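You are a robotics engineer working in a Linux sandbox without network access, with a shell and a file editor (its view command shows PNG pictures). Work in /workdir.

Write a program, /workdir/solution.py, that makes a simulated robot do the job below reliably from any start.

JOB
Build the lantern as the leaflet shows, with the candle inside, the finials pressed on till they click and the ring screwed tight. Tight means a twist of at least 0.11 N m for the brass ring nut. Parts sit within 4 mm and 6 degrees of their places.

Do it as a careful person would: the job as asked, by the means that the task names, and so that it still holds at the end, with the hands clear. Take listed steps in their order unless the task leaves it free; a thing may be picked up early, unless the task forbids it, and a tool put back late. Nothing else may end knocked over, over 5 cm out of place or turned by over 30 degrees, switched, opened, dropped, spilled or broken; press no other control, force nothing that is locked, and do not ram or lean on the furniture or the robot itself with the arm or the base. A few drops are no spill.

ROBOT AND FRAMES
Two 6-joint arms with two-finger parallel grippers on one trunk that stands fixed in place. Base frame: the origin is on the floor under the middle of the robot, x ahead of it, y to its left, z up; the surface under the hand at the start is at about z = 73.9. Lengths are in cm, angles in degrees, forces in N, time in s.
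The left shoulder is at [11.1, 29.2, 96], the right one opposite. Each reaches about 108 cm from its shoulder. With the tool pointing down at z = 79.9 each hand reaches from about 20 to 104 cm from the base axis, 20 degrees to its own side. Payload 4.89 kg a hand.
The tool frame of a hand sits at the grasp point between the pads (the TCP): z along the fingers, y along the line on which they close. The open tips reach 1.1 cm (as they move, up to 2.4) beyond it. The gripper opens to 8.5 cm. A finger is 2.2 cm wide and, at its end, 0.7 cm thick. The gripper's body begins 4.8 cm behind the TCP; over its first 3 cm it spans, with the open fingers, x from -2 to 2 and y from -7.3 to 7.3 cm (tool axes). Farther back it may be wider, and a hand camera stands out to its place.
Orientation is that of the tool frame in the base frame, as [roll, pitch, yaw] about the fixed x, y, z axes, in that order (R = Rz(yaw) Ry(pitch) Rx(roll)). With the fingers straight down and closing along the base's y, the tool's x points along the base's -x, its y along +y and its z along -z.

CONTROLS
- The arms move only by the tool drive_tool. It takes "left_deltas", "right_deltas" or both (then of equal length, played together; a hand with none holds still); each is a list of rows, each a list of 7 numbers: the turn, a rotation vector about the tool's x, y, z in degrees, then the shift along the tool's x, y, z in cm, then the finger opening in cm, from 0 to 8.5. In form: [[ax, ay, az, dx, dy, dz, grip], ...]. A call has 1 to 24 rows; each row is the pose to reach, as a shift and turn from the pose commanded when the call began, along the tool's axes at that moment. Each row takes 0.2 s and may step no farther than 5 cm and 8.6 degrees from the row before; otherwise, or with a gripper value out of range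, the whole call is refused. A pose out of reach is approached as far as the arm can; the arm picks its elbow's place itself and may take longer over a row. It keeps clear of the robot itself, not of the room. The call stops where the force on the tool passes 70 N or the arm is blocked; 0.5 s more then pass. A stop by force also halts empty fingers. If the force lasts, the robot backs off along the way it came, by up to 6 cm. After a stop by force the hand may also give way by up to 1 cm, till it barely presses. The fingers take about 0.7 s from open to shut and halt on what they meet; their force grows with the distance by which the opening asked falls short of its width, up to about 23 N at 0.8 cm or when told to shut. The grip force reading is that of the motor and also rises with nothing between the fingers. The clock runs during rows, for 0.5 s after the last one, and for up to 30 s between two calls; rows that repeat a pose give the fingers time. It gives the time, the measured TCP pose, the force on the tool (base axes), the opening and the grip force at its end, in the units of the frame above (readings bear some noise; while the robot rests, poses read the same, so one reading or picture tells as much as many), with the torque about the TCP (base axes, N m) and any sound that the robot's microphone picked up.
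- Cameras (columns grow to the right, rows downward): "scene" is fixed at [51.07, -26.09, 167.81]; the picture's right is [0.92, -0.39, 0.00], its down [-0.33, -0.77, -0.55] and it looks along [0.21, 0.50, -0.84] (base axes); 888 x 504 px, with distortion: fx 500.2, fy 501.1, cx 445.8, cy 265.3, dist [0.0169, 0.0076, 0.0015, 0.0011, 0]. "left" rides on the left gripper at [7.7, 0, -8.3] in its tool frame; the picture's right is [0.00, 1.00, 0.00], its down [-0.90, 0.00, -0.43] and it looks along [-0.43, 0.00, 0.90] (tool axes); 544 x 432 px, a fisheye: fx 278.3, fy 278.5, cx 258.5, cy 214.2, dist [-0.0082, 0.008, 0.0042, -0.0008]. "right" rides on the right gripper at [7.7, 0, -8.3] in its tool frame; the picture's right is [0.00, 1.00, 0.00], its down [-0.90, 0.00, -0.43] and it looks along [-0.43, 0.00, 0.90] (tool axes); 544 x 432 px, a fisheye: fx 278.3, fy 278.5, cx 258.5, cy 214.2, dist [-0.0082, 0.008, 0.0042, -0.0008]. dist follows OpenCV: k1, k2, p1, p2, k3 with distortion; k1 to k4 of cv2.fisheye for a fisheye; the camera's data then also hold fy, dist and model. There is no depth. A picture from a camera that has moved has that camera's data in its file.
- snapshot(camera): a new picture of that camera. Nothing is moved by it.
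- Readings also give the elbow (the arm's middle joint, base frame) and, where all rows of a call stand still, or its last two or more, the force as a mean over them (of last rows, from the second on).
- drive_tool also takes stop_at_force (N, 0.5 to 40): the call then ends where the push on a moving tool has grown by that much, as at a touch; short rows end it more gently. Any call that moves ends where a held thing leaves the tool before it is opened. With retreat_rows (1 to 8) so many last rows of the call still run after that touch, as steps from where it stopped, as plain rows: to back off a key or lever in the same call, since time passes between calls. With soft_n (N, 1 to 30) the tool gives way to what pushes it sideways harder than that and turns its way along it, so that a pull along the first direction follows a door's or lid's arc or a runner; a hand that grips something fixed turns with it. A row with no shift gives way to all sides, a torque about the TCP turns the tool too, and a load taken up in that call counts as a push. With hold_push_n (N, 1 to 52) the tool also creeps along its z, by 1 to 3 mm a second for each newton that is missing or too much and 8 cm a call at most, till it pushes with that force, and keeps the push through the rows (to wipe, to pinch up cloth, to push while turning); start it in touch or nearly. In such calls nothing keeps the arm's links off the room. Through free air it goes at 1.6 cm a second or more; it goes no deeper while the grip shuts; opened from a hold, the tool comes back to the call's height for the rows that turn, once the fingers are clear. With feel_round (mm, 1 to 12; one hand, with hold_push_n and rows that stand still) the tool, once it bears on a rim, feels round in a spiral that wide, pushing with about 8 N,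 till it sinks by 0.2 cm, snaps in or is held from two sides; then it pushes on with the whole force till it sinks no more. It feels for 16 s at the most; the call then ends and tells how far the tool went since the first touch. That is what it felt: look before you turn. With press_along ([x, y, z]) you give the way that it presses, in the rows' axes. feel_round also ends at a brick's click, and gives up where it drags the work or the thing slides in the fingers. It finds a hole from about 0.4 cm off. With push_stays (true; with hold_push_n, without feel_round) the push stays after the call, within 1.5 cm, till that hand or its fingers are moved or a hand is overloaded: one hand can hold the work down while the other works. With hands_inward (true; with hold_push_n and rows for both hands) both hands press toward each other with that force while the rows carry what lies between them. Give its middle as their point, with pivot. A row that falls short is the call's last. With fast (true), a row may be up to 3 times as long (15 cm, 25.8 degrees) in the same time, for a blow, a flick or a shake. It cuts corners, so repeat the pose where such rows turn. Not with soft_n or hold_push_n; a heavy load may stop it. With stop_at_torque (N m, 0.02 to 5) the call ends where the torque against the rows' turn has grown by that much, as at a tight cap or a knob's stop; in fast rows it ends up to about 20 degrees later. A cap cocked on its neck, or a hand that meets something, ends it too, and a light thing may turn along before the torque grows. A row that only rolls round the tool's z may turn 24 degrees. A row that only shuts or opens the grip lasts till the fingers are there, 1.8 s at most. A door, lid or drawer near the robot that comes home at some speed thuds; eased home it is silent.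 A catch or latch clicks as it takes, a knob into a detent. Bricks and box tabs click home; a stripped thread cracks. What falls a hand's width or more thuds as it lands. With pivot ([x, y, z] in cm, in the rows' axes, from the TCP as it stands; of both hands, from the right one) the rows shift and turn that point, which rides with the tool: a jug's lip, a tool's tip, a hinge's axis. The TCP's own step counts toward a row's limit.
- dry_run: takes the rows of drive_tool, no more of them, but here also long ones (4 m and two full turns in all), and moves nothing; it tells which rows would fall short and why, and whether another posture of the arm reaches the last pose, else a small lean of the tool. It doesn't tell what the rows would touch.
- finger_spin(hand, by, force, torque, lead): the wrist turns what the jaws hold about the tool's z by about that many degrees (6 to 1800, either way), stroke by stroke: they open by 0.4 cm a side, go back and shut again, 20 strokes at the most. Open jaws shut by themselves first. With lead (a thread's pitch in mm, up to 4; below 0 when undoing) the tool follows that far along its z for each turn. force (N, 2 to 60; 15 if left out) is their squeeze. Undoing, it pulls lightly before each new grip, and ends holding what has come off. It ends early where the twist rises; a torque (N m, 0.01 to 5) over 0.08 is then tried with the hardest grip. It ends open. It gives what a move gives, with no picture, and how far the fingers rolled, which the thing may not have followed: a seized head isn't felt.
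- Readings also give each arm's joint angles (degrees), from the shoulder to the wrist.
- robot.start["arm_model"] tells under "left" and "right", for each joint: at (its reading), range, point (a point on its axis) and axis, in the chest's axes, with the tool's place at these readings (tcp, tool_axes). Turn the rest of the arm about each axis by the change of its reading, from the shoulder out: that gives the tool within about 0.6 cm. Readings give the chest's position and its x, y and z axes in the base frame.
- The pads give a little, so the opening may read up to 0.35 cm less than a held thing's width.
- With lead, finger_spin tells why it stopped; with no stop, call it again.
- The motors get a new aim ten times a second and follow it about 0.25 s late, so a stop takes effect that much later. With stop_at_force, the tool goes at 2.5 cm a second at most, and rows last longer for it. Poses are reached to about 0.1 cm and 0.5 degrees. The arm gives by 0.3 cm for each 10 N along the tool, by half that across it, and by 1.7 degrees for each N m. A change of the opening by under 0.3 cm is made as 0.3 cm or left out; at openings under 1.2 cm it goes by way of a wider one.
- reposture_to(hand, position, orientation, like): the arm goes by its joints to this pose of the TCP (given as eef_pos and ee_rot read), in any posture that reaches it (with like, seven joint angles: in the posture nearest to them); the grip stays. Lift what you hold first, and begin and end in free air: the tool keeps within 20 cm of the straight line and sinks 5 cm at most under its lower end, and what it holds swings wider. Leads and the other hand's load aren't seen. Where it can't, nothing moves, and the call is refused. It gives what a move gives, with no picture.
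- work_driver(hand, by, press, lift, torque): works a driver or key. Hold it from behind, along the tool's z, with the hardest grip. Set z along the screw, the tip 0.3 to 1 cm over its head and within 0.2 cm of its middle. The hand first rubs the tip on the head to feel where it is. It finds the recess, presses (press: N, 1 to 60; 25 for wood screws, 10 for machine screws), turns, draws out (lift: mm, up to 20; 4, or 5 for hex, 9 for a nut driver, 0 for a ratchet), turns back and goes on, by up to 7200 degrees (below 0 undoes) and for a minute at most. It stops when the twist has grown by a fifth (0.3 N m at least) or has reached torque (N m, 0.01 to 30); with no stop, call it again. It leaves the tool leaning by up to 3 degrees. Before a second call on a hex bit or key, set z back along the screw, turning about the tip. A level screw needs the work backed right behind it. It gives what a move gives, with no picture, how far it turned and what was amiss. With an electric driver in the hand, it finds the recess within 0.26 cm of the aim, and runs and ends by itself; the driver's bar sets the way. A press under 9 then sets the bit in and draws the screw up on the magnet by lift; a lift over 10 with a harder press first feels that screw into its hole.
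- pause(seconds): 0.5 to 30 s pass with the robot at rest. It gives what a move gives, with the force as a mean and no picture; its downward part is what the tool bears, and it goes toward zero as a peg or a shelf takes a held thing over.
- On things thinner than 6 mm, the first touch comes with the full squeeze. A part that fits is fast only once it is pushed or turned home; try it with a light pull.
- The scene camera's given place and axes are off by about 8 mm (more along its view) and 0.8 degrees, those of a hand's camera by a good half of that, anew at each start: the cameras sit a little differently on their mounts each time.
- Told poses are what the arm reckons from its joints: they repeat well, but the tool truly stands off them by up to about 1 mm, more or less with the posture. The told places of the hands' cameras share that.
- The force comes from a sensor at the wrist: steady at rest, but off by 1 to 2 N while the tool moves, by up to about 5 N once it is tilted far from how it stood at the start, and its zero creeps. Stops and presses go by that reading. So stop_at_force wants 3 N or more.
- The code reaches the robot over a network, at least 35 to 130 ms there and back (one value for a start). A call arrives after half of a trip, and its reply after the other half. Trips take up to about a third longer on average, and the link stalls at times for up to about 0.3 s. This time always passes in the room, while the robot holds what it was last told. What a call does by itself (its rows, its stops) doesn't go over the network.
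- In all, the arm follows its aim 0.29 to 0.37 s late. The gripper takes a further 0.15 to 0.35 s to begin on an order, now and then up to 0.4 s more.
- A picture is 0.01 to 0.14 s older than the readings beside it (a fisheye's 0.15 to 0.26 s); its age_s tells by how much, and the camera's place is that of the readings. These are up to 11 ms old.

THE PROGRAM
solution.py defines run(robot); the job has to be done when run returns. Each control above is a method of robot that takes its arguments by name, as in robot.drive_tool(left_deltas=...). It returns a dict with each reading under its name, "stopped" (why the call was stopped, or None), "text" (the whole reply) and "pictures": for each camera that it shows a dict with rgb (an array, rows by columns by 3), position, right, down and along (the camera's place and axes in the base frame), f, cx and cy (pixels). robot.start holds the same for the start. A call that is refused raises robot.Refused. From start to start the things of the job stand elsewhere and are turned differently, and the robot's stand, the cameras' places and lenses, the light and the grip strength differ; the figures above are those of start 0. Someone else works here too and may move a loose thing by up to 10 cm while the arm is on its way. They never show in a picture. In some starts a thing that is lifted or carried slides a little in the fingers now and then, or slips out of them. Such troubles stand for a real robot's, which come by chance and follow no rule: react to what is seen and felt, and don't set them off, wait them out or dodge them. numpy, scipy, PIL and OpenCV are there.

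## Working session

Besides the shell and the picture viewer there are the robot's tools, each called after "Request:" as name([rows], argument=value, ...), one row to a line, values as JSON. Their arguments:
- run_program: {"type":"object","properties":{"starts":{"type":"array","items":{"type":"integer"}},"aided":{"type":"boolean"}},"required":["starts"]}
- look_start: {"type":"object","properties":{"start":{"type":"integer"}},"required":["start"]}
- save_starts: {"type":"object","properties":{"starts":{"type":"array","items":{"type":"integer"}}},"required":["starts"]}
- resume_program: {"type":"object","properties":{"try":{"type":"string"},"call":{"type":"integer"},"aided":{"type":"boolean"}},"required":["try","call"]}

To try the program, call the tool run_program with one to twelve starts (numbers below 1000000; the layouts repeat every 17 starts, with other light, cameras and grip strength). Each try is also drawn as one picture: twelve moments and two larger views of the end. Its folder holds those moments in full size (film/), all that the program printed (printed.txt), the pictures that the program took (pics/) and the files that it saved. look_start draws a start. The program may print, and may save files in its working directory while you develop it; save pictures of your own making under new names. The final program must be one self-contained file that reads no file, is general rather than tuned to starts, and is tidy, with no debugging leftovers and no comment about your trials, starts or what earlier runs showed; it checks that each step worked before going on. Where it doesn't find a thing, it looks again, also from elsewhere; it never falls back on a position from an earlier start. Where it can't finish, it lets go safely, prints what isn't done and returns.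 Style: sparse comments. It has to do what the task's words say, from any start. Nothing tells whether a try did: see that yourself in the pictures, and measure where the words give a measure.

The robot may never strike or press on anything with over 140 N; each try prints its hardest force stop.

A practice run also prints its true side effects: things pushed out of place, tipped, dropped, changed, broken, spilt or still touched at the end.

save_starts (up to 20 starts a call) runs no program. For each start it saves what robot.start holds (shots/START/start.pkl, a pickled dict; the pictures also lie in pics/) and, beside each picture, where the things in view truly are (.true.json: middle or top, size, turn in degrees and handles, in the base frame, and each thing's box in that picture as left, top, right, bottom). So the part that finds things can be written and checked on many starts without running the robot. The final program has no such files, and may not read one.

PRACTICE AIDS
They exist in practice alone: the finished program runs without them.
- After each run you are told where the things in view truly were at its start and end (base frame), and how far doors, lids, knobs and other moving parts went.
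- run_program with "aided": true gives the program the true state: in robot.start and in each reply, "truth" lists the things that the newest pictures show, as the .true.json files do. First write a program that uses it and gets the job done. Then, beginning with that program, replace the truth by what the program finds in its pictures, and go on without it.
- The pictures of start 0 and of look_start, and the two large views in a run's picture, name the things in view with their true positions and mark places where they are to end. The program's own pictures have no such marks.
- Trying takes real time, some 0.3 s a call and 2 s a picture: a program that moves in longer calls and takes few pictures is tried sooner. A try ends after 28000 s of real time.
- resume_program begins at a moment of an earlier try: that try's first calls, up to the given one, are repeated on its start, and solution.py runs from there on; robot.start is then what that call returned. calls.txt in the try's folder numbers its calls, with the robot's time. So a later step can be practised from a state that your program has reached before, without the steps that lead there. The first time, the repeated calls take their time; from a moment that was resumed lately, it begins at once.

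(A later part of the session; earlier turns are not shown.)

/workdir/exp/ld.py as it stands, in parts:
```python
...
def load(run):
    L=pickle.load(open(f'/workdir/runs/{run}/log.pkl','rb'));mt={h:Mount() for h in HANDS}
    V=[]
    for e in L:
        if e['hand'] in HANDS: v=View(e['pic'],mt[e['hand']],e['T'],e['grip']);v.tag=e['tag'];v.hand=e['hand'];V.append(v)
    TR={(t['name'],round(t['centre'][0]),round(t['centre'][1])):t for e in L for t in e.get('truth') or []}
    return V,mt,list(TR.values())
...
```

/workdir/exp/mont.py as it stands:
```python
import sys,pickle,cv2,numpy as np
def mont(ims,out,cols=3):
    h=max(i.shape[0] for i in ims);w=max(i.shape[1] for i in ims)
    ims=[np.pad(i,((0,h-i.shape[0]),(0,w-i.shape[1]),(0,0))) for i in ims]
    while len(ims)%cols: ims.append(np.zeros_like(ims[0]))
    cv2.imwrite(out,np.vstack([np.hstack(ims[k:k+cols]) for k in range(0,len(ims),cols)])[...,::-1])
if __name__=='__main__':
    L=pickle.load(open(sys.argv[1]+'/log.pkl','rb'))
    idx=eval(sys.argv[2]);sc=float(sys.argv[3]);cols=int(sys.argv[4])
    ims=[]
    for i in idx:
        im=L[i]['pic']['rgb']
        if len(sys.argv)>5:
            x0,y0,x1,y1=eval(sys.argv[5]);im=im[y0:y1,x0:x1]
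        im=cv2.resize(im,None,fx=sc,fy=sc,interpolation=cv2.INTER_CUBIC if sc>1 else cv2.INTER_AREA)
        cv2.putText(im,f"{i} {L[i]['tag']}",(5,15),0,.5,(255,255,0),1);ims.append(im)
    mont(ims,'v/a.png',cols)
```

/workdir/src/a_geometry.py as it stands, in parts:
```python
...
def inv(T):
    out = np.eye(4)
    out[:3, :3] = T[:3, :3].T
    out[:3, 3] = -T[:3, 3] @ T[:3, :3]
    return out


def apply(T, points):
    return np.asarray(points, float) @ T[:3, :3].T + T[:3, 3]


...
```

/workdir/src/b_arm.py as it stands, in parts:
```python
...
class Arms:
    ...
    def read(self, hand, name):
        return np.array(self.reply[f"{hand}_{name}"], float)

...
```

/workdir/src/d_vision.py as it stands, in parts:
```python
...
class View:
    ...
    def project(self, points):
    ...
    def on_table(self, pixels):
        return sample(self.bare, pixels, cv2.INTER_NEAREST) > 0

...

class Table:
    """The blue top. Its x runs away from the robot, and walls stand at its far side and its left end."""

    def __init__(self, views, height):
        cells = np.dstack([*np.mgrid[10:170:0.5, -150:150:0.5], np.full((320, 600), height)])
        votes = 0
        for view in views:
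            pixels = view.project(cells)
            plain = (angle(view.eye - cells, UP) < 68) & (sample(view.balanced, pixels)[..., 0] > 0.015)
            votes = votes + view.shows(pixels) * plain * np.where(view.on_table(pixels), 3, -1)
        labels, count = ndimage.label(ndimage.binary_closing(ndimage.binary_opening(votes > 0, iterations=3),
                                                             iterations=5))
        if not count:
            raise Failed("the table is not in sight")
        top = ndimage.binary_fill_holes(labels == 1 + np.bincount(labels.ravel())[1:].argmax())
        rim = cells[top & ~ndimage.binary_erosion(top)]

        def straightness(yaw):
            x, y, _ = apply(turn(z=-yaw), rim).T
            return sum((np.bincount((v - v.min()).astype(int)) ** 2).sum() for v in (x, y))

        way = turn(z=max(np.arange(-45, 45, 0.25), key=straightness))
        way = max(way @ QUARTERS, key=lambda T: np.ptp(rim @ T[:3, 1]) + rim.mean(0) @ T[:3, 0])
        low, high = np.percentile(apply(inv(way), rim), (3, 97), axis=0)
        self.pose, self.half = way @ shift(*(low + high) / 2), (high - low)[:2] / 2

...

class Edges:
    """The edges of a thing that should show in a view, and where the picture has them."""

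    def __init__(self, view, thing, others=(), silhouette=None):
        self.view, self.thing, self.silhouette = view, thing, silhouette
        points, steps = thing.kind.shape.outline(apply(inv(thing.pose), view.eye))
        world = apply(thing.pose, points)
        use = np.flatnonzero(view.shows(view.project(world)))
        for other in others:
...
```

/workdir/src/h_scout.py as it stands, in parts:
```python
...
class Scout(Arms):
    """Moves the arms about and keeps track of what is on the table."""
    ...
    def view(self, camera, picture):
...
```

View /workdir/shots/45/pics/000_scene.png

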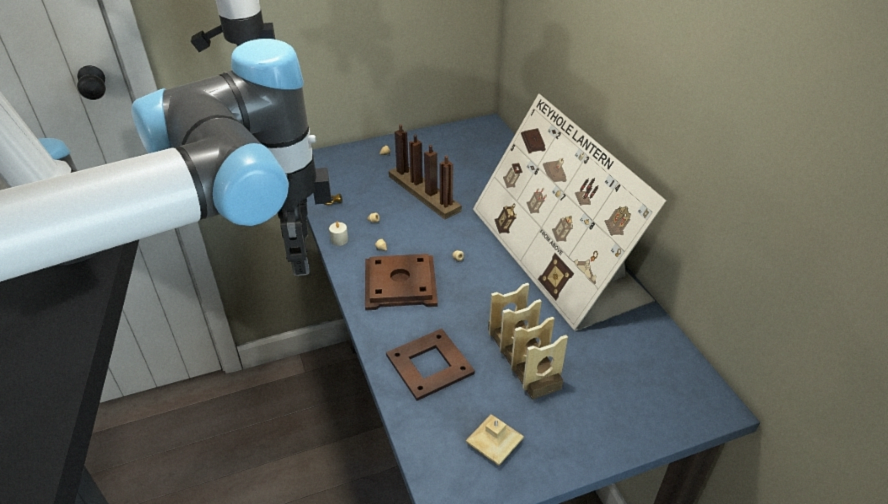

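```bash
cd /workdir && cat exp/ld.py | head -40; cat > exp/t51.py <<'E'
exec(open('/workdir/exp/plot.py').read())
TT=pickle.load(open('exp/tables.pkl','rb'))
class R: pass
ims=[]
for s in sorted(int(x.split('/')[1]) for x in glob.glob('shots/*/start.pkl')):
    r=R();r.start=pickle.load(open(f'shots/{s}/start.pkl','rb'))
    if s%17 not in TT: continue
    sc=Scout(r);t=sc.bench.table
    P,h=TT[s%17][-1][1];F=inv(P)
    c=apply(F@t.pose,np.array([[1,-1,0],[1,1,0],[-1,1,0]])*[*t.half,0])
    print(s,s%17,'far',(c[:2,0]-h[0]).round(1),'left',(c[1:,1]-h[1]).round(1),'near',round(c[2,0]+h[0],1),'right',round(c[0,1]+h[1],1),'yaw',round(np.degrees(np.arctan2(*(F@t.pose)[[1,0],0])),1),'true yaw',round(np.degrees(np.arctan2(*P[[1,0],0])),1),P[:3,3].round(1))
E
python exp/t51.py
```

```text
import glob,pickle,sys,json,time
for f in sorted(glob.glob('/workdir/src/*.py')): exec(compile(open(f).read(),f,'exec'))
sys.path.insert(0,'/workdir/exp')
from mont import mont
np.set_printoptions(precision=2,suppress=True,linewidth=200)
def show(T): return f'{T[:3,3]} {turn_of(T)}'
def load(run):
    L=pickle.load(open(f'/workdir/runs/{run}/log.pkl','rb'));mt={h:Mount() for h in HANDS}
    V=[]
    for e in L:
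        if e['hand'] in HANDS: v=View(e['pic'],mt[e['hand']],e['T'],e['grip']);v.tag=e['tag'];v.hand=e['hand'];V.append(v)
    TR={(t['name'],round(t['centre'][0]),round(t['centre'][1])):t for e in L for t in e.get('truth') or []}
    return V,mt,list(TR.values())
def truez(TR): return np.mean([t['centre'][2]-t['size'][2]/2 for t in TR if t['name'] in('lantern base','top frame')])
0 0 far [2.2 1.7] left [1.  0.7] near -1.7 right -0.1 yaw 0.2 true yaw 6.0 [86.3 28.5 73.6]
1 1 far [-0.2 -0.7] left [-1.2 -1.5] near -1.6 right -1.5 yaw 0.3 true yaw -37.0 [ 77.5 -46.   74. ]
2 2 far [1.  1.5] left [2.1 2.4] near -0.7 right -0.3 yaw -0.2 true yaw -7.8 [86.1 -7.7 73.7]
3 3 far [0.8 0.8] left [0.2 0.2] near 0.0 right 0.3 yaw 0.0 true yaw 1.0 [88.3 10.6 74.9]
4 4 far [-3.7 -1.8] left [0.3 1.3] near -1.7 right -0.5 yaw -1.0 true yaw -3.2 [87.7  9.5 74.9]
5 5 far [-14. -14.] left [-0.5 -0.5] near -1.0 right -2.5 yaw 0.0 true yaw 0.0 [93.  11.2 74.1]
6 6 far [1.  0.4] left [4.3 4.1] near -1.2 right -3.1 yaw 0.3 true yaw 9.0 [92.3 17.1 73.9]
7 7 far [0.9 0.5] left [1.5 1.2] near -1.0 right 0.3 yaw 0.2 true yaw -1.2 [89.2  7.2 73.1]
8 8 far [-0.2 -1.7] left [0.8 0. ] near -1.4 right -0.3 yaw 0.8 true yaw -2.8 [89.   3.  74.8]
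9 9 far [ 0.1 -1.8] left [-0.8 -1.8] near -2.1 right 1.0 yaw 1.0 true yaw -7.5 [90.3  5.2 73.9]
10 10 far [-1.1 -2. ] left [ 0.1 -0.4] near -2.2 right -1.1 yaw 0.5 true yaw 2.0 [88.3 11.3 74.6]
11 11 far [-2.6 -3.6] left [ 0.3 -0.2] near -2.8 right 0.2 yaw 0.5 true yaw 11.2 [88.4 27.3 73.3]
12 12 far [-0.3 -0.3] left [-0.3 -0.3] near -1.1 right -0.7 yaw -0.0 true yaw 4.8 [89.7 19.6 74.3]
13 13 far [-0.   0.9] left [-0.1  0.4] near -1.1 right -1.1 yaw -0.5 true yaw 6.0 [90.  21.3 73. ]
14 14 far [-1.9 -0.9] left [-0.2  0.3] near -1.3 right -2.7 yaw -0.5 true yaw 4.5 [89.6  8.4 74.6]
15 15 far [1.3 0.8] left [3.3 3. ] near -0.7 right 0.2 yaw 0.2 true yaw -5.2 [90.   0.6 73.8]
16 16 far [0.7 0.2] left [4.  3.7] near -4.5 right 1.1 yaw 0.3 true yaw -0.8 [94.2 16.6 73.6]
43 9 far [ 0.4 -0.1] left [4.1 3.9] near -1.5 right 0.1 yaw 0.2 true yaw -7.5 [90.3  5.2 73.9]
45 11 far [2. 3.] left [10.1 10.7] near -3.0 right -1.3 yaw -0.5 true yaw 11.2 [88.4 27.3 73.3]
51 0 far [-0.7 -1.7] left [-1.2 -1.7] near -2.3 right -1.0 yaw 0.5 true yaw 6.0 [86.3 28.5 73.6]
52 1 far [ 0.3 -0.2] left [0.3 0. ] near -5.2 right -0.5 yaw 0.3 true yaw -37.0 [ 77.5 -46.   74. ]
53 2 far [-1.5 -2. ] left [-1.  -1.3] near -2.8 right -1.3 yaw 0.3 true yaw -7.8 [86.1 -7.7 73.7]
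54 3 far [0.4 0.9] left [-1.1 -0.9] near -1.0 right -0.3 yaw -0.2 true yaw 1.0 [88.3 10.6 74.9]
55 4 far [-1.1 -1.6] left [0.4 0.1] near -2.9 right -1.2 yaw 0.2 true yaw -3.2 [87.7  9.5 74.9]
56 5 far [1.4 1.9] left [1.3 1.6] near -1.0 right -3.1 yaw -0.2 true yaw 0.0 [93.  11.2 74.1]
57 6 far [-0.7 -0.7] left [0.4 0.4] near -5.2 right -3.5 yaw -0.0 true yaw 9.0 [92.3 17.1 73.9]
58 7 far [-1.6 -1.6] left [-0.3 -0.3] near -3.0 right 0.6 yaw 0.0 true yaw -1.2 [89.2  7.2 73.1]
59 8 far [ 0.8 -0.6] left [ 0.6 -0.2] near -1.1 right 0.2 yaw 0.8 true yaw -2.8 [89.   3.  74.8]
60 9 far [-0.1 -0.1] left [-1.1 -1.1] near -1.0 right -1.5 yaw 0.0 true yaw -7.5 [90.3  5.2 73.9]
61 10 far [ 0.8 -0.7] left [2.1 1.3] near -2.4 right 0.7 yaw 0.7 true yaw 2.0 [88.3 11.3 74.6]
62 11 far [0.6 1.5] left [1.4 2. ] near -3.7 right -0.0 yaw -0.5 true yaw 11.2 [88.4 27.3 73.3]
63 12 far [-4. -5.] left [1.  0.5] near -5.1 right -0.1 yaw 0.5 true yaw 4.8 [89.7 19.6 74.3]
64 13 far [-1.8 -2.3] left [1.9 1.7] near -1.8 right 1.2 yaw 0.2 true yaw 6.0 [90.  21.3 73. ]
65 14 far [-1.1 -1.1] left [-0.3 -0.3] near -1.4 right 0.2 yaw -0.0 true yaw 4.5 [89.6  8.4 74.6]
66 15 far [-2.3 -1.8] left [0.8 1.1] near -3.1 right -0.0 yaw -0.2 true yaw -5.2 [90.   0.6 73.8]
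67 16 far [-0.1 -0.5] left [-0.5 -0.7] near -2.2 right -0.1 yaw 0.3 true yaw -0.8 [94.2 16.6 73.6]
68 0 far [-6.1 -7. ] left [-1.9 -2.4] near -6.3 right -3.1 yaw 0.5 true yaw 6.0 [86.3 28.5 73.6]
69 1 far [ 0.7 -0.3] left [-1.7 -2.2] near -1.9 right -1.7 yaw 0.5 true yaw -37.0 [ 77.5 -46.   74. ]
70 2 far [0.7 0.7] left [0.3 0.3] near -0.0 right -2.5 yaw -0.0 true yaw -7.8 [86.1 -7.7 73.7]
71 3 far [3.1 1.7] left [1.3 0.5] near -1.9 right 0.7 yaw 0.8 true yaw 1.0 [88.3 10.6 74.9]
72 4 far [-0.  1.] left [2.1 2.7] near -0.9 right -0.9 yaw -0.5 true yaw -3.2 [87.7  9.5 74.9]
73 5 far [0.5 0.5] left [-1.5 -1.5] near -1.5 right 0.0 yaw 0.0 true yaw 0.0 [93.  11.2 74.1]
74 6 far [-0.3 -0.8] left [1.  0.7] near -6.3 right -0.5 yaw 0.3 true yaw 9.0 [92.3 17.1 73.9]
75 7 far [-1.6 -1.6] left [-1.5 -1.5] near -1.8 right 0.4 yaw 0.0 true yaw -1.2 [89.2  7.2 73.1]
76 8 far [1.6 2.1] left [0.9 1.2] near 0.4 right 0.4 yaw -0.3 true yaw -2.8 [89.   3.  74.8]
77 9 far [1.2 1.7] left [-0.   0.3] near -0.7 right -0.6 yaw -0.3 true yaw -7.5 [90.3  5.2 73.9]
78 10 far [-2.1 -3.5] left [1.  0.2] near -3.2 right 0.1 yaw 0.7 true yaw 2.0 [88.3 11.3 74.6]
79 11 far [1.5 1. ] left [7.  6.7] near -1.5 right 0.6 yaw 0.3 true yaw 11.2 [88.4 27.3 73.3]
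80 12 far [-2.7 -3.2] left [-0.8 -1. ] near -2.0 right -0.6 yaw 0.2 true yaw 4.8 [89.7 19.6 74.3]
81 13 far [7.5 8.5] left [2.8 3.4] near -0.6 right -0.5 yaw -0.5 true yaw 6.0 [90.  21.3 73. ]
82 14 far [-1.8 -1.3] left [-1.3 -1. ] near -1.1 right 0.5 yaw -0.3 true yaw 4.5 [89.6  8.4 74.6]
83 15 far [1.7 1.2] left [0.9 0.6] near -1.5 right -0.2 yaw 0.2 true yaw -5.2 [90.   0.6 73.8]
84 16 far [0.4 0.4] left [-0.4 -0.4] near -2.1 right 1.3 yaw -0.0 true yaw -0.8 [94.2 16.6 73.6]
85 0 far [ 0.4 -0.1] left [ 0.1 -0.2] near -1.0 right -0.8 yaw 0.2 true yaw 6.0 [86.3 28.5 73.6]
86 1 far [-0.5 -0.9] left [-0.6 -0.9] near -1.2 right 0.1 yaw 0.3 true yaw -37.0 [ 77.5 -46.   74. ]
87 2 far [0.5 0.5] left [0.1 0.1] near -0.7 right -0.5 yaw -0.0 true yaw -7.8 [86.1 -7.7 73.7]
88 3 far [-2.5 -0. ] left [-1.2  0.1] near 0.3 right -2.1 yaw -1.2 true yaw 1.0 [88.3 10.6 74.9]
```

```bash
cd /workdir && cat > exp/t52.py <<'E'
exec(open('/workdir/exp/plot.py').read())
TT=pickle.load(open('exp/tables.pkl','rb'))
class R: pass
ims=[]
for s in (43,45,79,81):
    r=R();r.start=pickle.load(open(f'shots/{s}/start.pkl','rb'))
    sc=Scout(r);t=sc.bench.table
    P,h=TT[s%17][-1][1];F=inv(P)
    for cam in ('scene','left','right'):
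        v=sc.view(cam,r.start['pictures'][cam])
        im=v.picture['rgb'].copy();m=(v.bare>0)&(v.open_area>0);im[m]=im[m]//2+np.uint8([100,0,0])
        for (PP,hh,col) in ((P,h,(0,255,0)),(t.pose,t.half,(255,255,0))):
            c=np.array([[1,-1,0],[1,1,0],[-1,1,0],[-1,-1,0],[1,-1,0]])*[*hh,0]
            pts=np.vstack([np.linspace(a,b,30) for a,b in zip(c,c[1:])])
            cv2.polylines(im,[v.project(apply(PP,pts)).astype(np.int32)],False,col,1)
        im=cv2.resize(im,(int(im.shape[1]*300/im.shape[0]),300),interpolation=cv2.INTER_AREA)
        ims.append(np.pad(im,((0,0),(0,530-im.shape[1]),(0,0))))
mont(ims,'v/a.png',3)
E
python exp/t52.py
```

```text
(no output)
```

View /workdir/v/a.png

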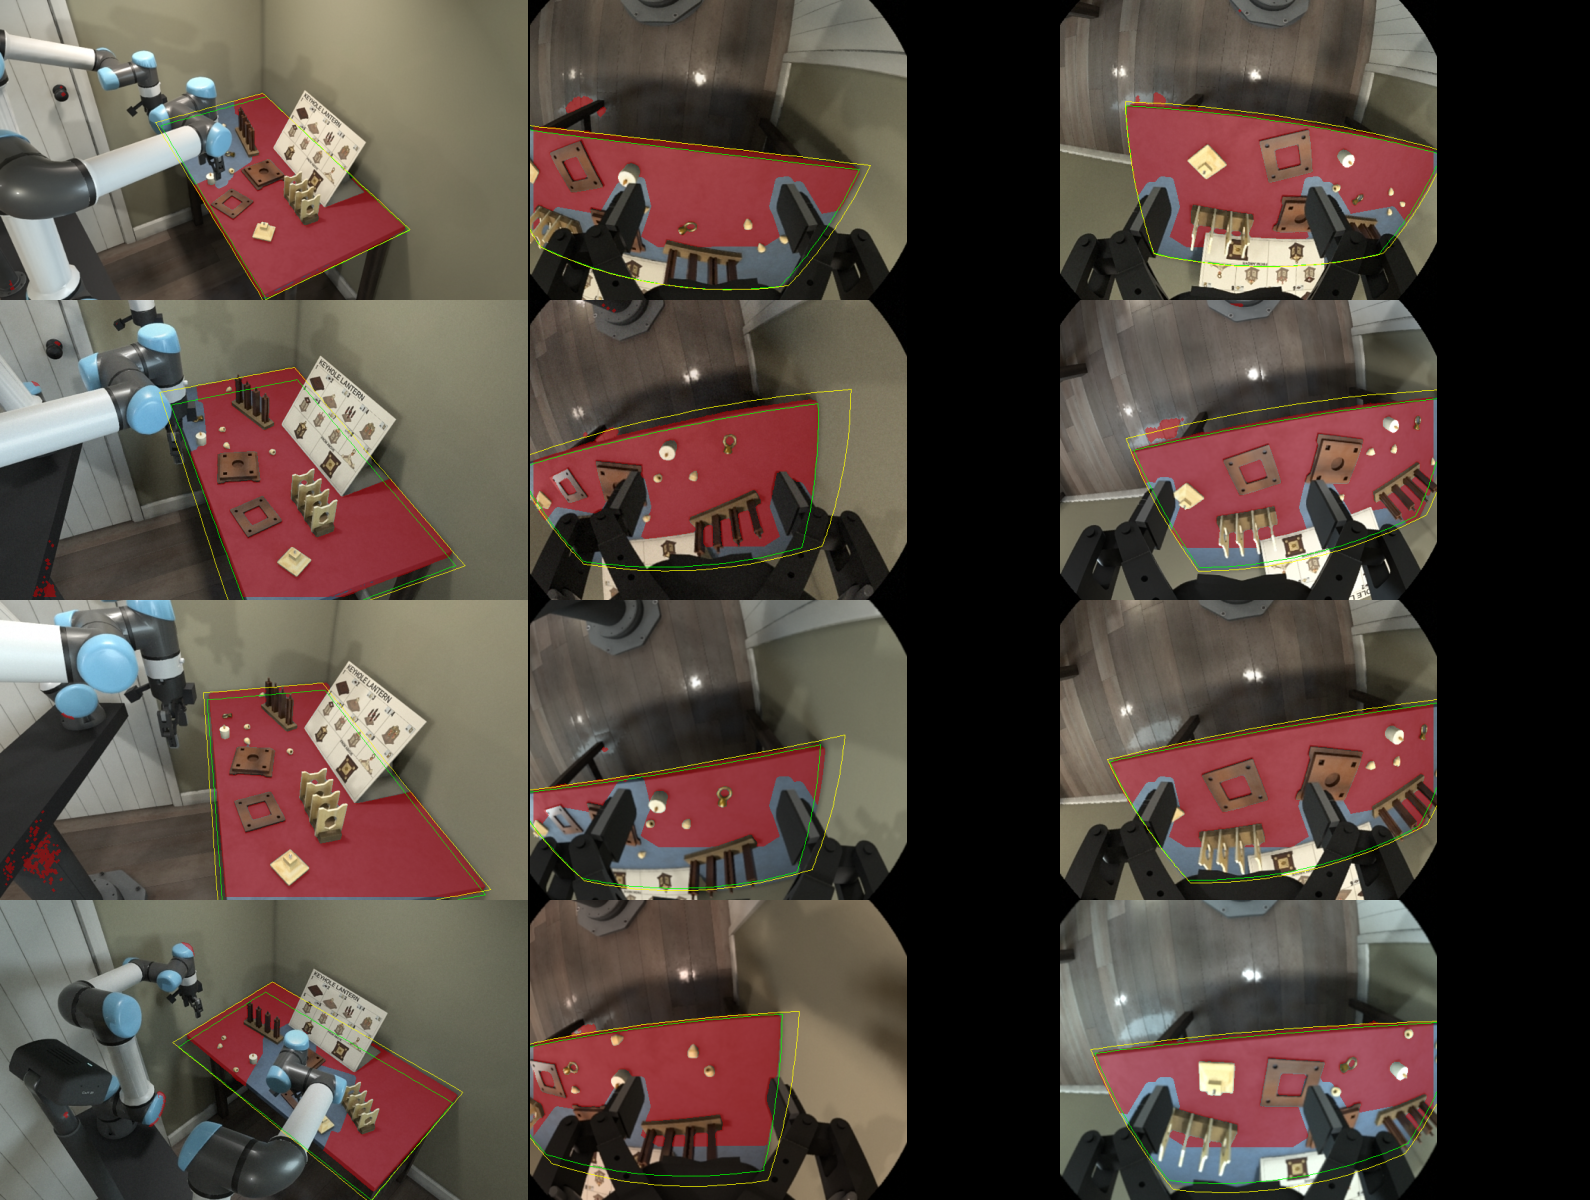

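```bash
cd /workdir && cat > exp/t53.py <<'E'
exec(open('/workdir/exp/plot.py').read())
TT=pickle.load(open('exp/tables.pkl','rb'))
class R: pass
src=open('src/d_vision.py').read();src=src[src.index('class Table'):src.index('class Edges')]
VAR={'now':src,'w.2':src.replace("np.where(view.on_table(pixels), 3, -1)","np.where(view.on_table(pixels), 3, -1)*(0.2 if view.tool is None else 1)"),
'hands':src.replace("for view in views:","for view in [v for v in views if v.tool is not None]:")}
out={k:[] for k in VAR};S=[]
for s in sorted(int(x.split('/')[1]) for x in glob.glob('shots/*/start.pkl')):
    r=R();r.start=pickle.load(open(f'shots/{s}/start.pkl','rb'))
    sc=Scout(r);V=[sc.view(*i) for i in r.start['pictures'].items()];S.append(s)
    P,h=TT[s%17][-1][1];F=inv(P)
    for k,code in VAR.items():
        g=dict(globals());exec(code,g);t=g['Table'](V,74.)
        c=apply(F@t.pose,np.array([[1,-1,0],[1,1,0],[-1,1,0]])*[*t.half,0])
        w=apply(F@t.pose,[-t.half[0]-45,t.half[1],0])[1]-h[1]
        out[k].append([max(c[:2,0]-h[0]),max(c[1:,1]-h[1]),w,c[2,0]+h[0],c[0,1]+h[1],np.degrees(np.arctan2(*(F@t.pose)[[1,0],0]))])
for k,v in out.items():
    v=np.array(v);print(k)
    for n,c in zip('far left wall near right yaw'.split(),v.T): print('  ',n,np.sort(c)[[0,1,2,5,len(c)//2,-6,-3,-2,-1]].round(1))
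E
python exp/t53.py
```

```text
now
   far [-14.   -6.1  -4.   -2.1   0.3   1.9   3.    3.1   8.5]
   left [-1.9 -1.7 -1.5 -1.2  0.3  3.4  4.3  7.  10.7]
   wall [-2.8 -2.6 -2.6 -1.5  0.1  3.5  3.9  6.5 11.1]
   near [-6.3 -6.3 -5.2 -4.5 -1.5 -0.7  0.   0.3  0.4]
   right [-3.5 -3.1 -3.1 -2.5 -0.3  0.7  1.1  1.2  1.3]
   yaw [-1.2 -1.  -0.5 -0.5  0.2  0.7  0.8  0.8  1. ]
w.2
   far [-14.   -6.2  -4.2  -2.5   0.2   1.9   2.9   3.1   8.5]
   left [-2.  -1.9 -1.6 -1.3  0.2  3.3  4.2  6.9  9. ]
   wall [-2.8 -2.7 -2.4 -1.6 -0.1  3.4  3.8  6.5  9.4]
   near [-6.  -4.8 -4.  -3.5 -1.1 -0.3  0.   0.2  0.4]
   right [-3.5 -3.  -3.  -2.4 -0.2  1.   1.1  1.3  1.3]
   yaw [-0.8 -0.7 -0.5 -0.5  0.   0.5  0.8  0.8  1. ]
hands
   far [-29.4 -24.5 -23.8 -22.  -14.7  -2.2  -0.3   0.3   1.4]
   left [-8.4 -3.8 -3.5 -2.  -0.3  1.2  2.2  2.7  4.1]
   wall [-8.8 -4.2 -3.4 -1.9 -0.6  1.   2.4  3.1  3.7]
   near [-5.9 -5.4 -4.7 -3.4 -1.1 -0.2  0.   0.2  0.4]
   right [-2.5 -1.3 -0.8 -0.6  0.5  1.4  2.2  2.7  3.4]
   yaw [-0.8 -0.8 -0.7 -0.5  0.   0.5  0.8  0.8  1. ]
```

```bash
cd /workdir && sed -n 135,300p src/g_moves.py
```

```text
    def free_slots(self, kind, but=None):
        slots = [rack.pose @ slot for rack in self.all(*RACKS) if RACKS[rack.kind] is kind for slot in rack.kind.seats]
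        parts = [part for part in self.all(kind) if part is not but]
        return [slot for slot in slots if all(gap(slot, part.pose)[0] > 2 for part in parts)]

    def clutter(self, *but):
        """The room that things take; before they are found, all the room that they might."""
        x, y = self.table.half
        if len(self.things) <= len(but):
            return Boxes.around([block(x, y, (0, 17)), block((35 - x, x), y, (0, 27))]).at(self.table.pose)
        return functools.reduce(Boxes.__add__, [thing.boxes for thing in self.things if thing not in but])

    def seats(self, kind):
        """The empty seats for a kind, the farthest first."""
        empty = [seat for seat in kind.seats
                 if all(gap(self.base.pose @ seat, part.pose)[0] > 2 for part in self.built if part.kind is kind)]
        return sorted(empty, key=lambda seat: -(self.base.pose @ seat)[0, 3])

    def step(self):
        """The kind of part that is due."""
        return next((kind for kind in STEPS if self.seats(kind)), None)

    def strike(self, thing):
        self.things = [other for other in self.things if other is not thing]
        self.built = [other for other in self.built if other is not thing]

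    def free_places(self, part, poses_at, avoid=None):
        """Batches of poses about roomy places on the table within easy reach, the best first."""
        places, shape = self.table.grid(2.0), part.kind.shape
        fixed = self.clutter(part) + LANTERN.at(self.base.pose if avoid is None else avoid, 4)
        size = np.ptp(shape.corners, axis=0).max() * 0.6
        room = Boxes.around([block(0, 0, (0, 20))], size).at(places).clearance(fixed, 12.0)
        inset, reach = self.table.inset(places[:, :3, 3]) - size, np.array([span(hand, places) for hand in HANDS])
        cost = sum(12 / np.clip(spare, 2, 12) + 2 * np.maximum(2 - spare, 0) for spare in (room, inset))
        cost += np.maximum(reach.min(0) - 78, 0) / 3 + np.maximum(reach.min(0) - 84, 0)
        cost += Boxes.around([block(0, 0, (40, 40))]).at(places).clearance(self.table.boxes(), 35.0) / -6
        for stretch in (np.maximum(reach.max(0) - 84, 0) / 3, gap(places, part.pose)[0] / 15) * 2:
            best = np.argmin(cost + stretch)
            cost[gap(places, places[best])[0] < 7] = np.inf
            yield [pose for pose in poses_at(part, places[best]) if shape.boxes.at(pose[None]).clearance(fixed) > 0
                   and self.table.inset(apply(pose, shape.corners)).min() > 2]

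    def layovers(self, part):
        """Batches of poses in which a part can be put down to take it anew."""
        ways = QUARTERS if part.kind is POST else AS_IS
        yield [slot @ way for slot in self.free_slots(part.kind, part) for way in ways]
        yield from self.free_places(part, set_down)

    def dislike(self, hand, hold, grip):
        """A cost for a grip that is like those that have gone wrong."""
        return sum(3.0 for move in self.shunned if move.hand == hand and move.hold is hold
                   and gap(move.part.kind.twins @ grip, move.grip)[1].min() < 16)

    def plan(self, part, goals, seat=False, direct=False):
        """The first move on the cheapest way of a part to one of the goals."""
        if not goals:
            return Move(np.inf, part)
        spaces = [self.space(hand, part) for hand in HANDS]
        stops = [Stop(spaces, part.kind, part.pose)] + [Stop(spaces, part.kind, goal, seat) for goal in goals]
        extra = [self.dislike(*grip) for grip in stops[0].grips]
        for tried, batch in enumerate(itertools.chain([[]], [] if direct else self.layovers(part))):
            stops += [Stop(spaces, part.kind, pose) for pose in batch]
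            costs = np.array([stop.costs for stop in stops])
            legs = costs[:, None] + costs + extra + 3
            total, before = dijkstra(legs.min(-1), indices=0, return_predecessors=True)
            end = 1 + total[1:len(goals) + 1].argmin()
            if total[end] < 11 + 4 * tried or np.isinf(costs[0].min() + costs[1:len(goals) + 1].min()):
                break
        cost = total[end]
        while before[end] > 0:
            end = before[end]
        way = legs[0, end].argmin()
        (hand, hold, grip), twin = stops[0].grips[way], stops[0].twins[way]
        goal = stops[end].pose @ stops[end].twins[way] @ inv(twin)
        return Move(cost, part, hand, hold, twin @ grip, goal, seat and end <= len(goals))

    def next_move(self, kind):
        """The next move toward filling a seat of this kind; parts that have strayed from their rack go first."""
        racked = sum(self.groups(), [])
        for stray in (True, False):
            parts = [part for part in self.loose(kind) if stray != (part in racked)]
            for seat in self.seats(kind):
                goals = [shift(z=kind.proud) @ self.base.pose @ seat]
                for part in sorted(parts, key=lambda part: self.plan(part, goals, True, direct=True).cost):
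                    if np.isfinite((move := self.plan(part, goals, True)).cost):
                        return move
            for part in [part for part in parts if part.tilted]:
                if np.isfinite((move := self.plan(part, sum(self.free_places(part, as_it_is), []))).cost):
                    return move
        raise Failed(f"no {kind.name} is found that can be brought to its place")

    def in_the_way(self, site):
        """Parts that could not be taken with the lantern at the site."""
        def shut_in(part):
            spaces = [Space(hand, self.table, LANTERN.at(site, 0.7)) for hand in HANDS]
            return (part.boxes.at(AS_IS).clearance(LANTERN.at(site)) < min(gap(site, self.base.pose)[0], 1.5)
                    or Stop(spaces, part.kind, part.pose).costs.min() > 3)

        return [part for part in self.loose(CANDLE, FRAME, FINIAL, ROOF, RING)
                if gap(site, part.pose)[0] < 24 and shut_in(part)]

    def next_clearing(self, site):
        """The next move toward having the base at the site with room around it, if any is left."""
        for part in self.in_the_way(site):
            return self.plan(part, sum(self.free_places(part, set_down, site), []))
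        if gap(site, self.base.pose)[0] > 1:
            return self.plan(self.base, [site])

    def rehearse(self, site):
        """The cost of the whole job with the base at the site."""
        model, cost = Bench(self.table, [Thing(thing.kind, thing.pose) for thing in self.things], self.home), 0
        while cost < 60 and (move := model.next_clearing(site)):
            cost, move.part.pose = cost + move.cost + 4, move.goal
        for kind in STEPS:
            for seat in model.seats(kind)[:len(model.loose(kind))]:
                goal, part = model.base.pose @ seat, max(model.loose(kind), key=lambda part: part.pose[0, 3])
                cost, part.pose = cost + min(model.plan(part, [shift(z=kind.proud) @ goal], True).cost, 60), goal
                model.built.append(part)
        return cost

    def best_site(self):
        sites = (self.table.grid(2.0)[:, None] @ turns(2, np.arange(0, 90, 22.5))).reshape(-1, 4, 4)
        corners = sites[:, None, :3, :3] @ block(7.2, 7.2, 0)[..., None] + sites[:, None, :3, 3:]
        sites = sites[self.table.inset(corners[..., 0]).min(1) > 3]
        cost = 30 / self.table.inset(sites[:, :3, 3])
        for kind, easy in ((PANEL, 80), (POST, 84)):
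            for part in self.loose(kind):
                cost += (np.maximum(span(min(HANDS, key=lambda hand: span(hand, part.pose)), sites) - easy, 0) / 5) ** 2
        for thing in self.things:
            room = LANTERN.at(sites).clearance(thing.boxes, 8.0)
            if thing.kind in (LEAFLET, *RACKS):
                cost += np.where(room > 2, 12 / np.maximum(room, 2), np.inf)
            elif thing.kind is not BASE:
                cost += 5 * (room < 1.5) + (8 - np.maximum(room, 0)) / 4
        trials = [self.base.pose]
        for _ in range(4):
            trials.append(sites[cost.argmin()])
            distance, swing = gap(sites, trials[-1])
            cost += 20 * np.exp(-(distance / 7) ** 2) * (abs(wrap(swing, 90)) < 30)
        return min(trials, key=self.rehearse)


def span(hand, poses):
    return norm((poses[..., :3, 3] - MIRROR[hand][:3, :3] @ SHOULDER)[..., :2])


def resting(kind, rest, place):
    """Poses in which a thing rests about a place on the table."""
    yaws = np.arange(0, 360 if rest else 360 / len(kind.twins), 45.0 if rest or kind is RING else 30.0)
    return list(place @ turns(2, yaws) @ shift(*-apply(kind.rests[rest], kind.shape.centre)[:2]) @ kind.rests[rest])


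def set_down(part, place):
    """Poses in which a part may be put down: standing, or lying if it does now."""
    kind = part.kind
    poses = [] if kind in RACKS.values() else resting(kind, 0, place @ shift(z=STANDING_DROP * (kind is RING)))
    for rest in range(1, len(kind.rests) if part.pose[2, 2] < 0.8 else 0):
        if rest == 1 or kind is POST:
            poses += resting(kind, rest, place)
    return poses


def as_it_is(part, place):
    """Poses in which a part touches the table at a place, tilted as it is now."""
    pose = shift(*-part.centre[:2], -part.ridges[:, 2].min()) @ part.pose
    return list(place @ turns(2, np.arange(0.0, 360, 45)) @ pose)
```

```bash
cd /workdir && cat src/i_build.py
```

```text
# ---------------------------------------------------------------- building

BEARERS = {FRAME: POST, FINIAL: FRAME, ROOF: FRAME, RING: ROOF}
PECKS = [radius * np.array([np.cos(a), np.sin(a)]) for radius, count in ((0, 2), (0.13, 4), (0.26, 8))
         for a in (np.arange(count) / count + 0.25) * 2 * np.pi]
PECKS_ACROSS = [(0, side * y) for y in np.arange(0, 1, 0.15) for side in (1, -1)]
# A panel finds its grooves one corner after the other, then sways to shake itself in.
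THREADING = [shift(x, y, z) @ turn(y=tilt) for x, y, z, tilt in (
    (0, 0, 1, 6), (-0.45, 0, 0.8, 6), (-0.45, 0, 0.4, 6), (-0.45, 0, 0, 6), (-0.45, 0, 0, 6), (0, 0, 0, 6),
    (0.45, 0, 0, 6), (0.45, 0, 0, 6), (0.45, 0, -0.4, 3), (0.45, 0, -0.8, 0), (0, 0, -1, 0), (0, 0.2, -1, 0),
    (0, 0.45, -1, 0), (0, 0.45, -1, 0), (0, 0.15, -1, 0), (0, -0.15, -1, 0), (0, -0.45, -1, 0), (0, -0.45, -1, 0),
    (0, 0, -1, 0), (0, 0, -1.5, 0))]
TIGHT = 0.21  # N m
PITCH = 1.2  # mm


class Builder(Scout):
    def __init__(self, robot):
        super().__init__(robot)
        self.origin = self.grasp = None
        self.fastened, self.pressed = [], []

    def check_group(self, view, group):
        """Measures the lantern or a rack with all that it holds."""
        play, others = Play(group, [0.5, 0.5, 0.05, 0, 0, 3]), self.bench.near(group[0].centre, 20)
        if max(fit([view], [thing for thing in group if thing in others], [play], others, (8, 5, 3, 2))) < 0.5:
            raise Lost(f"the {group[0].kind.name} is not where it was")

    def check_place(self, view, part):
        """Measures a loose part from close by."""
        spot = Spot([view], part.centre, self.bench.near(part.centre, 15, part))
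        racks = [group for group in self.bench.groups() if part in group[1:]]
        if racks:
            self.check_group(view, racks[0])
            fit([view], [part], [Play([part], [0.15, 0.15, 0, 0.5, 0.5, 4], part.pose)], spot.others)
            merit = 1
        else:
            place = shift(*part.centre[:2], self.bench.table.height)
            rivals = [pose for rest in range(3) for pose in resting(FINIAL, rest, place)] if part.kind is FINIAL else []
            guesses = [Thing(part.kind, pose) for pose in [part.pose] + rivals]
            merits = [spot.settle(guess) - 0.06 * (guess is not guesses[0]) - 0.08 * guess.upset for guess in guesses]
            merit, part.pose = max(merits), guesses[np.argmax(merits)].pose
        if merit < 0.3 or spot.shows_gone(part):
            raise Lost(f"the {part.kind.name} is not where it was")

    def check_grip(self, view, hand):
        """Measures how the part sits in the fingers, where it may have slid."""
        move, tool = self.load[hand], self.tool(hand)
        part, downs = move.part, -np.array([self.grasp[2, :3], tool[2, :3]])
        as_taken, long = inv(self.grasp) @ self.origin, part.kind in RACKS.values()
        part.pose = tool @ as_taken
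        others = self.bench.near(part.centre, 10, part)
        if part.kind is PANEL and len(ahead := part.ridges[apply(inv(tool), part.ridges)[:, 0] > 1.8]):
            view.mark(view.open_area, ahead[::3], 1)
            fit([view], [part], [Play([part], [0, 0.06, 0, 0.5, 0, 0.5], tool)], others, (4, 3))
        edges, centred = Edges(view, part, others), inv(tool) @ part.pose
        if long:
            edges.keep_moving(downs @ tool[:3, :3].T)

        def merit(slide):
            part.pose = tool @ shift(*slide @ downs) @ centred
            return support([edges]) - 0.1 * min(abs(slide).sum(), 1)

        steps = np.arange(-0.5, 2.8 if long else 1.5, 0.1)
        merit(max(np.array(list(itertools.product(steps, steps if angle(*downs) > 20 else [0]))), key=merit))
        swivel = [5, 5, 5] if part.kind is FINIAL else [0.5, 1.0, 0.5]
        play = Play([part], [0.1, 0.06, 0.1] + swivel, tool @ shift(z=1.8))
        if fit([view], [part], [play], others, (3, 2, 2) if part.kind is POST else (6, 4, 3, 2))[0] < 0.1:
            raise Failed(f"the {part.kind.name} sits askew in the fingers")
        self.load[hand] = move._replace(grip=inv(part.pose) @ tool)

    def check_seat(self, view, seat):
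        """Measures the lantern or rack and, by the parts that bear it, a seat in it."""
        x, y, _ = seat.pose[:3, 3]
        group = min(self.bench.groups(), key=lambda group: group[0].distance([x, y, group[0].centre[2]]))
        self.check_group(view, group + [seat])
        under = [part for part in group if norm((part.centre - seat.centre)[:2]) < 7]
        if bearers := [part for part in under if part.kind is BEARERS.get(seat.kind)]:
            play = Play(bearers + [seat], [0.07, 0.07, 0, 0, 0, 0.7])
            fit([view], bearers, [play], self.bench.near(seat.centre, 20), (3, 2))

    def feel_grip(self, view, hand, seat):
        """A picture leaves open how far off a held finial is; setting its rim on the pin tells."""
        move = self.load[hand]
        sight, target = unit(move.part.centre - view.eye), seat @ move.grip @ shift(y=0.65)
        self.line(hand, shift(z=1.0) @ target, 1.0, rest=1)
        early = self.lower(hand, target, 0.7, 0.22, 4)
        if early > -0.6:
            slide = -early * np.r_[sight[:2] * sight[2] / (sight[2] ** 2 + 0.2), 1]
            self.load[hand] = move._replace(grip=move.grip @ shift(*-slide @ target[:3, :3]))

    def holds(self, hand):
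        return hand in self.load and self.width(hand) > 0.3

    def rise(self, hand, height):
        """Goes straight up, gently at first, as far as the arm reaches."""
        poses = np.array([shift(z=z) @ self.tool(hand) for z in height * np.linspace(0, 1, 3 + int(height))[1:] ** 1.5])
        if len(poses := poses[np.isfinite(joints_for(hand, poses)[:, 0])]):
            self.drive(hand, poses)

    def lower(self, hand, target, depth, step, force):
        """Goes down toward a depth under the target till something bears; tells how far above the target that is."""
        self.line(hand, shift(z=-depth) @ target, step, stop_at_force=force)
        return self.tool(hand)[2, 3] - target[2, 3]

    def let_go(self, hand, opening, height=HOVER):
        self.jaws(hand, opening)
        self.load.pop(hand, None)
        self.rise(hand, height)

    def pick(self, move):
        """Takes the part, unless it lies so differently that the move has to be planned anew."""
        hand, part, hold = move.hand, move.part, move.hold
        self.grip[hand] = hold.opening
        for _ in range(4):
            planned = part.pose @ move.grip
            self.go(hand, part.backed(planned, HOVER))
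            self.check_place(self.snap(hand), part)
            grasp = part.pose @ move.grip
            distance, swing = gap(planned, grasp)
            if distance < 0.5 and swing < 5:
                break
            q = joints_for(hand, np.array([grasp, shift(z=HOVER) @ grasp]))
            if swing > 40 or self.bench.space(hand, part).room(q, hold.boxes).min() < 0:
                return False
        self.line(hand, part.backed(grasp, HOVER - 1))
        self.line(hand, grasp, 0.5, rest=1, stop_at_force=6)
        leeway = 0.2 + min(hold.width / 6, 0.35)
        if gap(self.tool(hand), grasp)[0] > 0.3 or abs(self.jaws(hand, 0) - hold.width) > leeway:
            self.let_go(hand, hold.opening)
            raise Failed(f"the fingers missed the {part.kind.name}")
        self.load[hand], self.origin, self.grasp = move, part.pose, grasp
        self.rise(hand, HOVER)
        return True

    def put(self, move):
        hand, part, kind = move.hand, move.part, move.part.kind
        if move.seats and kind is RING:
            move = move._replace(goal=wound_back(hand, move.goal @ move.grip) @ inv(move.grip))
        self.go(hand, shift(z=kind.fit + 2.5 if move.seats else HOVER) @ move.goal @ move.grip)
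        if not self.holds(hand):
            raise Dropped(f"the {kind.name} slipped out of the fingers")
        if move.seats:
            self.insert(move, kind.fit - kind.proud)
            part.pose = shift(z=-kind.proud) @ part.pose
            if kind is RING:
                self.screw(hand, part)
        elif any(gap(slot, move.goal)[0] < 1 for slot in self.bench.free_slots(kind, part)):
            self.insert(move, 2.0 if kind is PANEL else kind.fit)
        else:
            aloft = move.goal[2, 3] > self.bench.table.height + 1 and move.goal[2, 2] > 0.9
            drop = STANDING_DROP * (kind is RING and aloft)
            self.line(hand, shift(z=HOVER - 1.5) @ move.goal @ move.grip)
            self.lower(hand, move.goal @ move.grip, drop + 0.3, 0.3, 4)
            part.pose = shift(z=-drop) @ move.goal
        self.let_go(hand, move.hold.opening, max(7, part.ridges[:, 2].max() + 3.5 - self.tool(hand)[2, 3]))
        if part.tilted and not part.level(self.bench.table):
            self.recover(move)
        if move.seats:
            if part not in self.fastened:
                self.confirm(hand, part)
            self.bench.built.append(part)
        if not part.tilted:
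            self.find_grooves([])

    def insert(self, move, entry):
        """Lowers the held part into a seat, trying around it where the part catches."""
        hand, kind = move.hand, move.part.kind
        seat, (overshoot, lead_in) = Thing(kind, move.goal), (0.1, 0.12) if kind is FINIAL else (0.3, 0.45)
        for offset in PECKS_ACROSS if kind is PANEL and not move.seats else PECKS:
            view = self.snap(hand)
            self.check_grip(view, hand)
            self.check_seat(view, seat)
            if kind is FINIAL:
                self.feel_grip(view, hand, shift(z=entry) @ seat.pose)
            aim, grip = seat.pose @ shift(*offset), self.load[hand].grip
            threading = kind is PANEL and move.seats
            self.line(hand, aim @ shift(z=entry + 0.9 + threading) @ grip, 1.0, rest=1)
            if threading and not self.thread(hand, aim @ shift(z=entry)):
                self.rise(hand, 2.5)
                continue
            short = self.lower(hand, aim @ grip, overshoot, 0.5 if threading else 0.22, 4)
            for force in (7, 10):
                if 0.2 < short < entry - lead_in:
                    short = self.lower(hand, aim @ grip, overshoot, 0.5, force)
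            if short < np.clip(entry - 0.45, 0.25, 0.9):
                move.part.pose = aim
                return
            self.rise(hand, max(entry + 1.5 - short, 1))
        raise Failed(f"the {kind.name} does not go in")

    def thread(self, hand, mouth):
        """Starts the held panel in its grooves, leaning it the way that suits the arm; tells whether it went freely."""
        ways = [mouth @ T @ THREADING @ T @ self.load[hand].grip for T in HALVES]
        way = min(ways, key=lambda poses: np.minimum(strain(joints_for(hand, poses)), 20).sum())
        return not self.drive(hand, way, stop_at_force=4)

    def confirm(self, hand, part):
        """Sees that the part has stayed in its seat."""
        views, others = [self.snap(hand)], self.bench.near(part.centre, 10, part)
        if not seated(views, part, others):
            views = self.circle(part.centre, 26, 3, upright=35)
            if not seated(views, part, others):
                raise Lost(f"the {part.kind.name} has not stayed in its seat")

    def roll(self, hand, degrees, step, **options):
        steps = np.linspace(0, degrees, 2 + int(abs(degrees) / step))
        return self.drive(hand, self.tool(hand) @ turns(2, np.r_[steps[1] / 3, steps[1:]]), **options)

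    def screw(self, hand, ring):
        """Runs the held ring down its stud in half turns, pressing so that the lantern stays put."""
        start, slack = self.tool(hand), self.read(hand, "torque")[2]

        def rolled():
            return (turn_of(inv(start) @ self.tool(hand))[2] + 20) % 360 - 20

        def gets_tight():
            self.roll(hand, 2, 1, rest=2, hold_push_n=14)
            return self.read(hand, "torque")[2] - slack > TIGHT

        for strokes in range(50):
            if rolled() > 175:
                regrip = placed(start @ turn(z=rolled() - 180), np.r_[start[:2, 3], self.tool(hand)[2, 3]])
                self.jaws(hand, 5.0)
                self.roll(hand, -180, 22)
                self.line(hand, regrip)
                slack = self.read(hand, "torque")[2]
                if abs(self.jaws(hand, 0) - self.load[hand].hold.width) > 0.3:
                    raise Lost("the ring has come off its stud")
            elif self.roll(hand, 180 - rolled(), 9, hold_push_n=10, stop_at_torque=0.07):
                if any(gets_tight() for _ in range(25)):
                    break
        else:
            raise Failed("the ring does not get tight")
        if strokes < 8:
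            self.call("finger_spin", hand=hand, by=-1080, lead=-PITCH)
            raise Failed("the ring went on askew")
        self.roll(hand, -4, 1, hold_push_n=3)  # back to the middle of the roof's play
        ring.pose = ring.pose @ turn(z=-rolled())
        self.fastened.append(ring)

    def press(self, finial):
        """Pushes a finial home with the end of a finger."""
        poses = aimed(leanings((0, 8, 16), 30, 15), [0, 0.35, fingertip(0)], apply(finial.pose, [0, 0, 2.7]))
        options, lean = [], angle(poses[:, :3, 2], -UP)
        for hand in HANDS:
            q, above = joints_for(hand, poses), joints_for(hand, shift(z=3) @ poses)
            cost = effort(above, self.joints(hand)) + strain(above) + lean + 3 * (hand in self.parked)
            best = self.bench.space(hand, finial).best(q, cost, fingers(0, 0).boxes)
            options += [(cost[k], hand, k) for k in itertools.islice(best, 1)]
        if not options:
            raise Failed("a finial can't be reached from above")
        _, hand, best = min(options)
        self.grip[hand], self.heard, aim = 0, "", Thing(FINIAL, poses[best])
        self.go(hand, shift(z=3) @ aim.pose)
        self.check_seat(self.snap(hand), aim)
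        self.line(hand, shift(z=1.5) @ aim.pose)
        level = self.lower(hand, aim.pose, 0.4, 0.2, 5)
        for force in (15, 26, 38, 50) if level < 0.75 else ():
            if "snap" not in self.heard:
                self.drive(hand, [self.tool(hand)], rest=5, hold_push_n=force)
        borne = abs(self.tool(hand)[2, 3] - aim.pose[2, 3] + 0.15) < 0.25
        self.rise(hand, 3)
        if "snap" not in self.heard and not (borne and finial in self.pressed):
            self.pressed.append(finial)
            raise Failed("a finial did not click")
        self.fastened.append(finial)

    def transfer(self, move):
        if np.isinf(move.cost):
            raise Failed(f"no grip reaches the {move.part.kind.name}")
        place = move.part.centre
        try:
            if self.pick(move):
                self.put(move)
        except Failed as trouble:
            print(f"Setback: {trouble}.")
            self.bench.shunned.append(move)
            if self.load or not isinstance(trouble, Blocked):
                self.recover(move)
            gone = all(norm(part.centre - place) > 1 for part in self.bench.all(move.part.kind))
            if gone and isinstance(trouble, (Lost, Dropped)):
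                self.bench.shunned.pop()  # the grip was not to blame

    def recover(self, move):
        """Frees the hand and looks at what has changed."""
        hand, bench = move.hand, self.bench
        if self.holds(hand):
            with contextlib.suppress(Dropped):
                self.put_back(hand)
        place = move.part.centre
        if hand in self.load:
            place = self.tool(hand)[:3, 3]
            self.let_go(hand, move.hold.opening, 8)
        views = self.circle(np.r_[place[:2], bench.table.height + 2], 36, 4, upright=24)
        if move.part is not bench.base:
            bench.strike(move.part)
        track(bench, views)
        self.search(views, [move.part.kind, bench.step()])

    def put_back(self, hand):
        move = self.load[hand]
        self.rise(hand, 3)
        grip = move.grip if self.bench.free_slots(move.part.kind) else inv(self.origin) @ self.grasp
        self.put(move._replace(goal=self.origin, grip=grip, seats=False))

    def free_hands(self):
        for hand in HANDS:
            if self.holds(hand):
                with contextlib.suppress(Failed):
                    self.put_back(hand)
            if self.holds(hand):
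                with contextlib.suppress(Failed):
                    self.lower(hand, self.tool(hand), self.tool(hand)[2, 3] - self.bench.table.height, 0.4, 4)
            if hand in self.load:
                self.let_go(hand, self.load[hand].hold.opening, 8)

    def undone(self):
        tasks = [f"{len(self.bench.seats(kind))} x {kind.name} to place" for kind in STEPS if self.bench.seats(kind)]
        return tasks + [f"a {part.kind.name} to fasten" for part in self.unfastened()]

    def unfastened(self):
        return [part for part in self.bench.built if part.kind.proud and part not in self.fastened]

    def advance(self, site):
        """Does the next thing that is left to do."""
        bench = self.bench
        if self.unfastened():
            self.press(self.unfastened()[0])
        elif not bench.built and (move := bench.next_clearing(site)):
            self.transfer(move)
        else:
            self.transfer(bench.next_move(bench.step()))

    def inspect(self):
        """The parts of the finished lantern that don't look right."""
        top = [part for part in self.bench.built if part.kind in BEARERS]
        views = self.circle(top[0].centre, 28, 3, upright=35)
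        return [f"the {part.kind.name} to set right" for part in top if not seated(views, part, self.bench.built)]

    def build(self):
        self.survey()
        site, patience, unsure = self.bench.best_site(), 130, False
        while self.undone() and patience > 0:
            patience -= 1
            try:
                if unsure:
                    self.review()
                    site, unsure = site if self.bench.built else self.bench.best_site(), False
                else:
                    self.advance(site)
            except (Failed, ValueError) as trouble:
                print(f"Setback: {trouble}.")
                patience, unsure = patience - 15, True
                self.free_hands()
        return self.undone() or self.inspect()

    def withdraw(self):
        with contextlib.suppress(Failed):
            self.free_hands()
        for hand in HANDS:
            with contextlib.suppress(Failed):
                self.park(hand)


def seated(views, part, others):
    probe = Thing(part.kind, part.pose)
    merit, = fit(views, [probe], [Play([probe], [0.15, 0.15, 0.15, 1, 1, 3])], others, (5, 3, 2))
    distance, swing = gap(probe.pose, part.pose)
    return merit > 0.4 and distance < 0.45 and swing < 8


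def wound_back(hand, tool):
    """The tool rolled back so far that the wrist has more than a half turn ahead."""
    rolls = tool @ turns(2, np.arange(0.0, 360, 5))
    q = joints_for(hand, rolls)[:, 5]
    return rolls[np.nanargmin(abs(q * np.sign(np.nanmedian(np.diff(q))) + 110))]


def run(robot):
    with contextlib.ExitStack() as at_end:
        try:
            builder = Builder(robot)
            at_end.callback(builder.withdraw)
            left = builder.build()
        except (Failed, ValueError) as trouble:
            left = [f"the lantern to build and check ({trouble})"]
    print(f"Not done: {', '.join(left)}." if left else "The lantern is built.")
```

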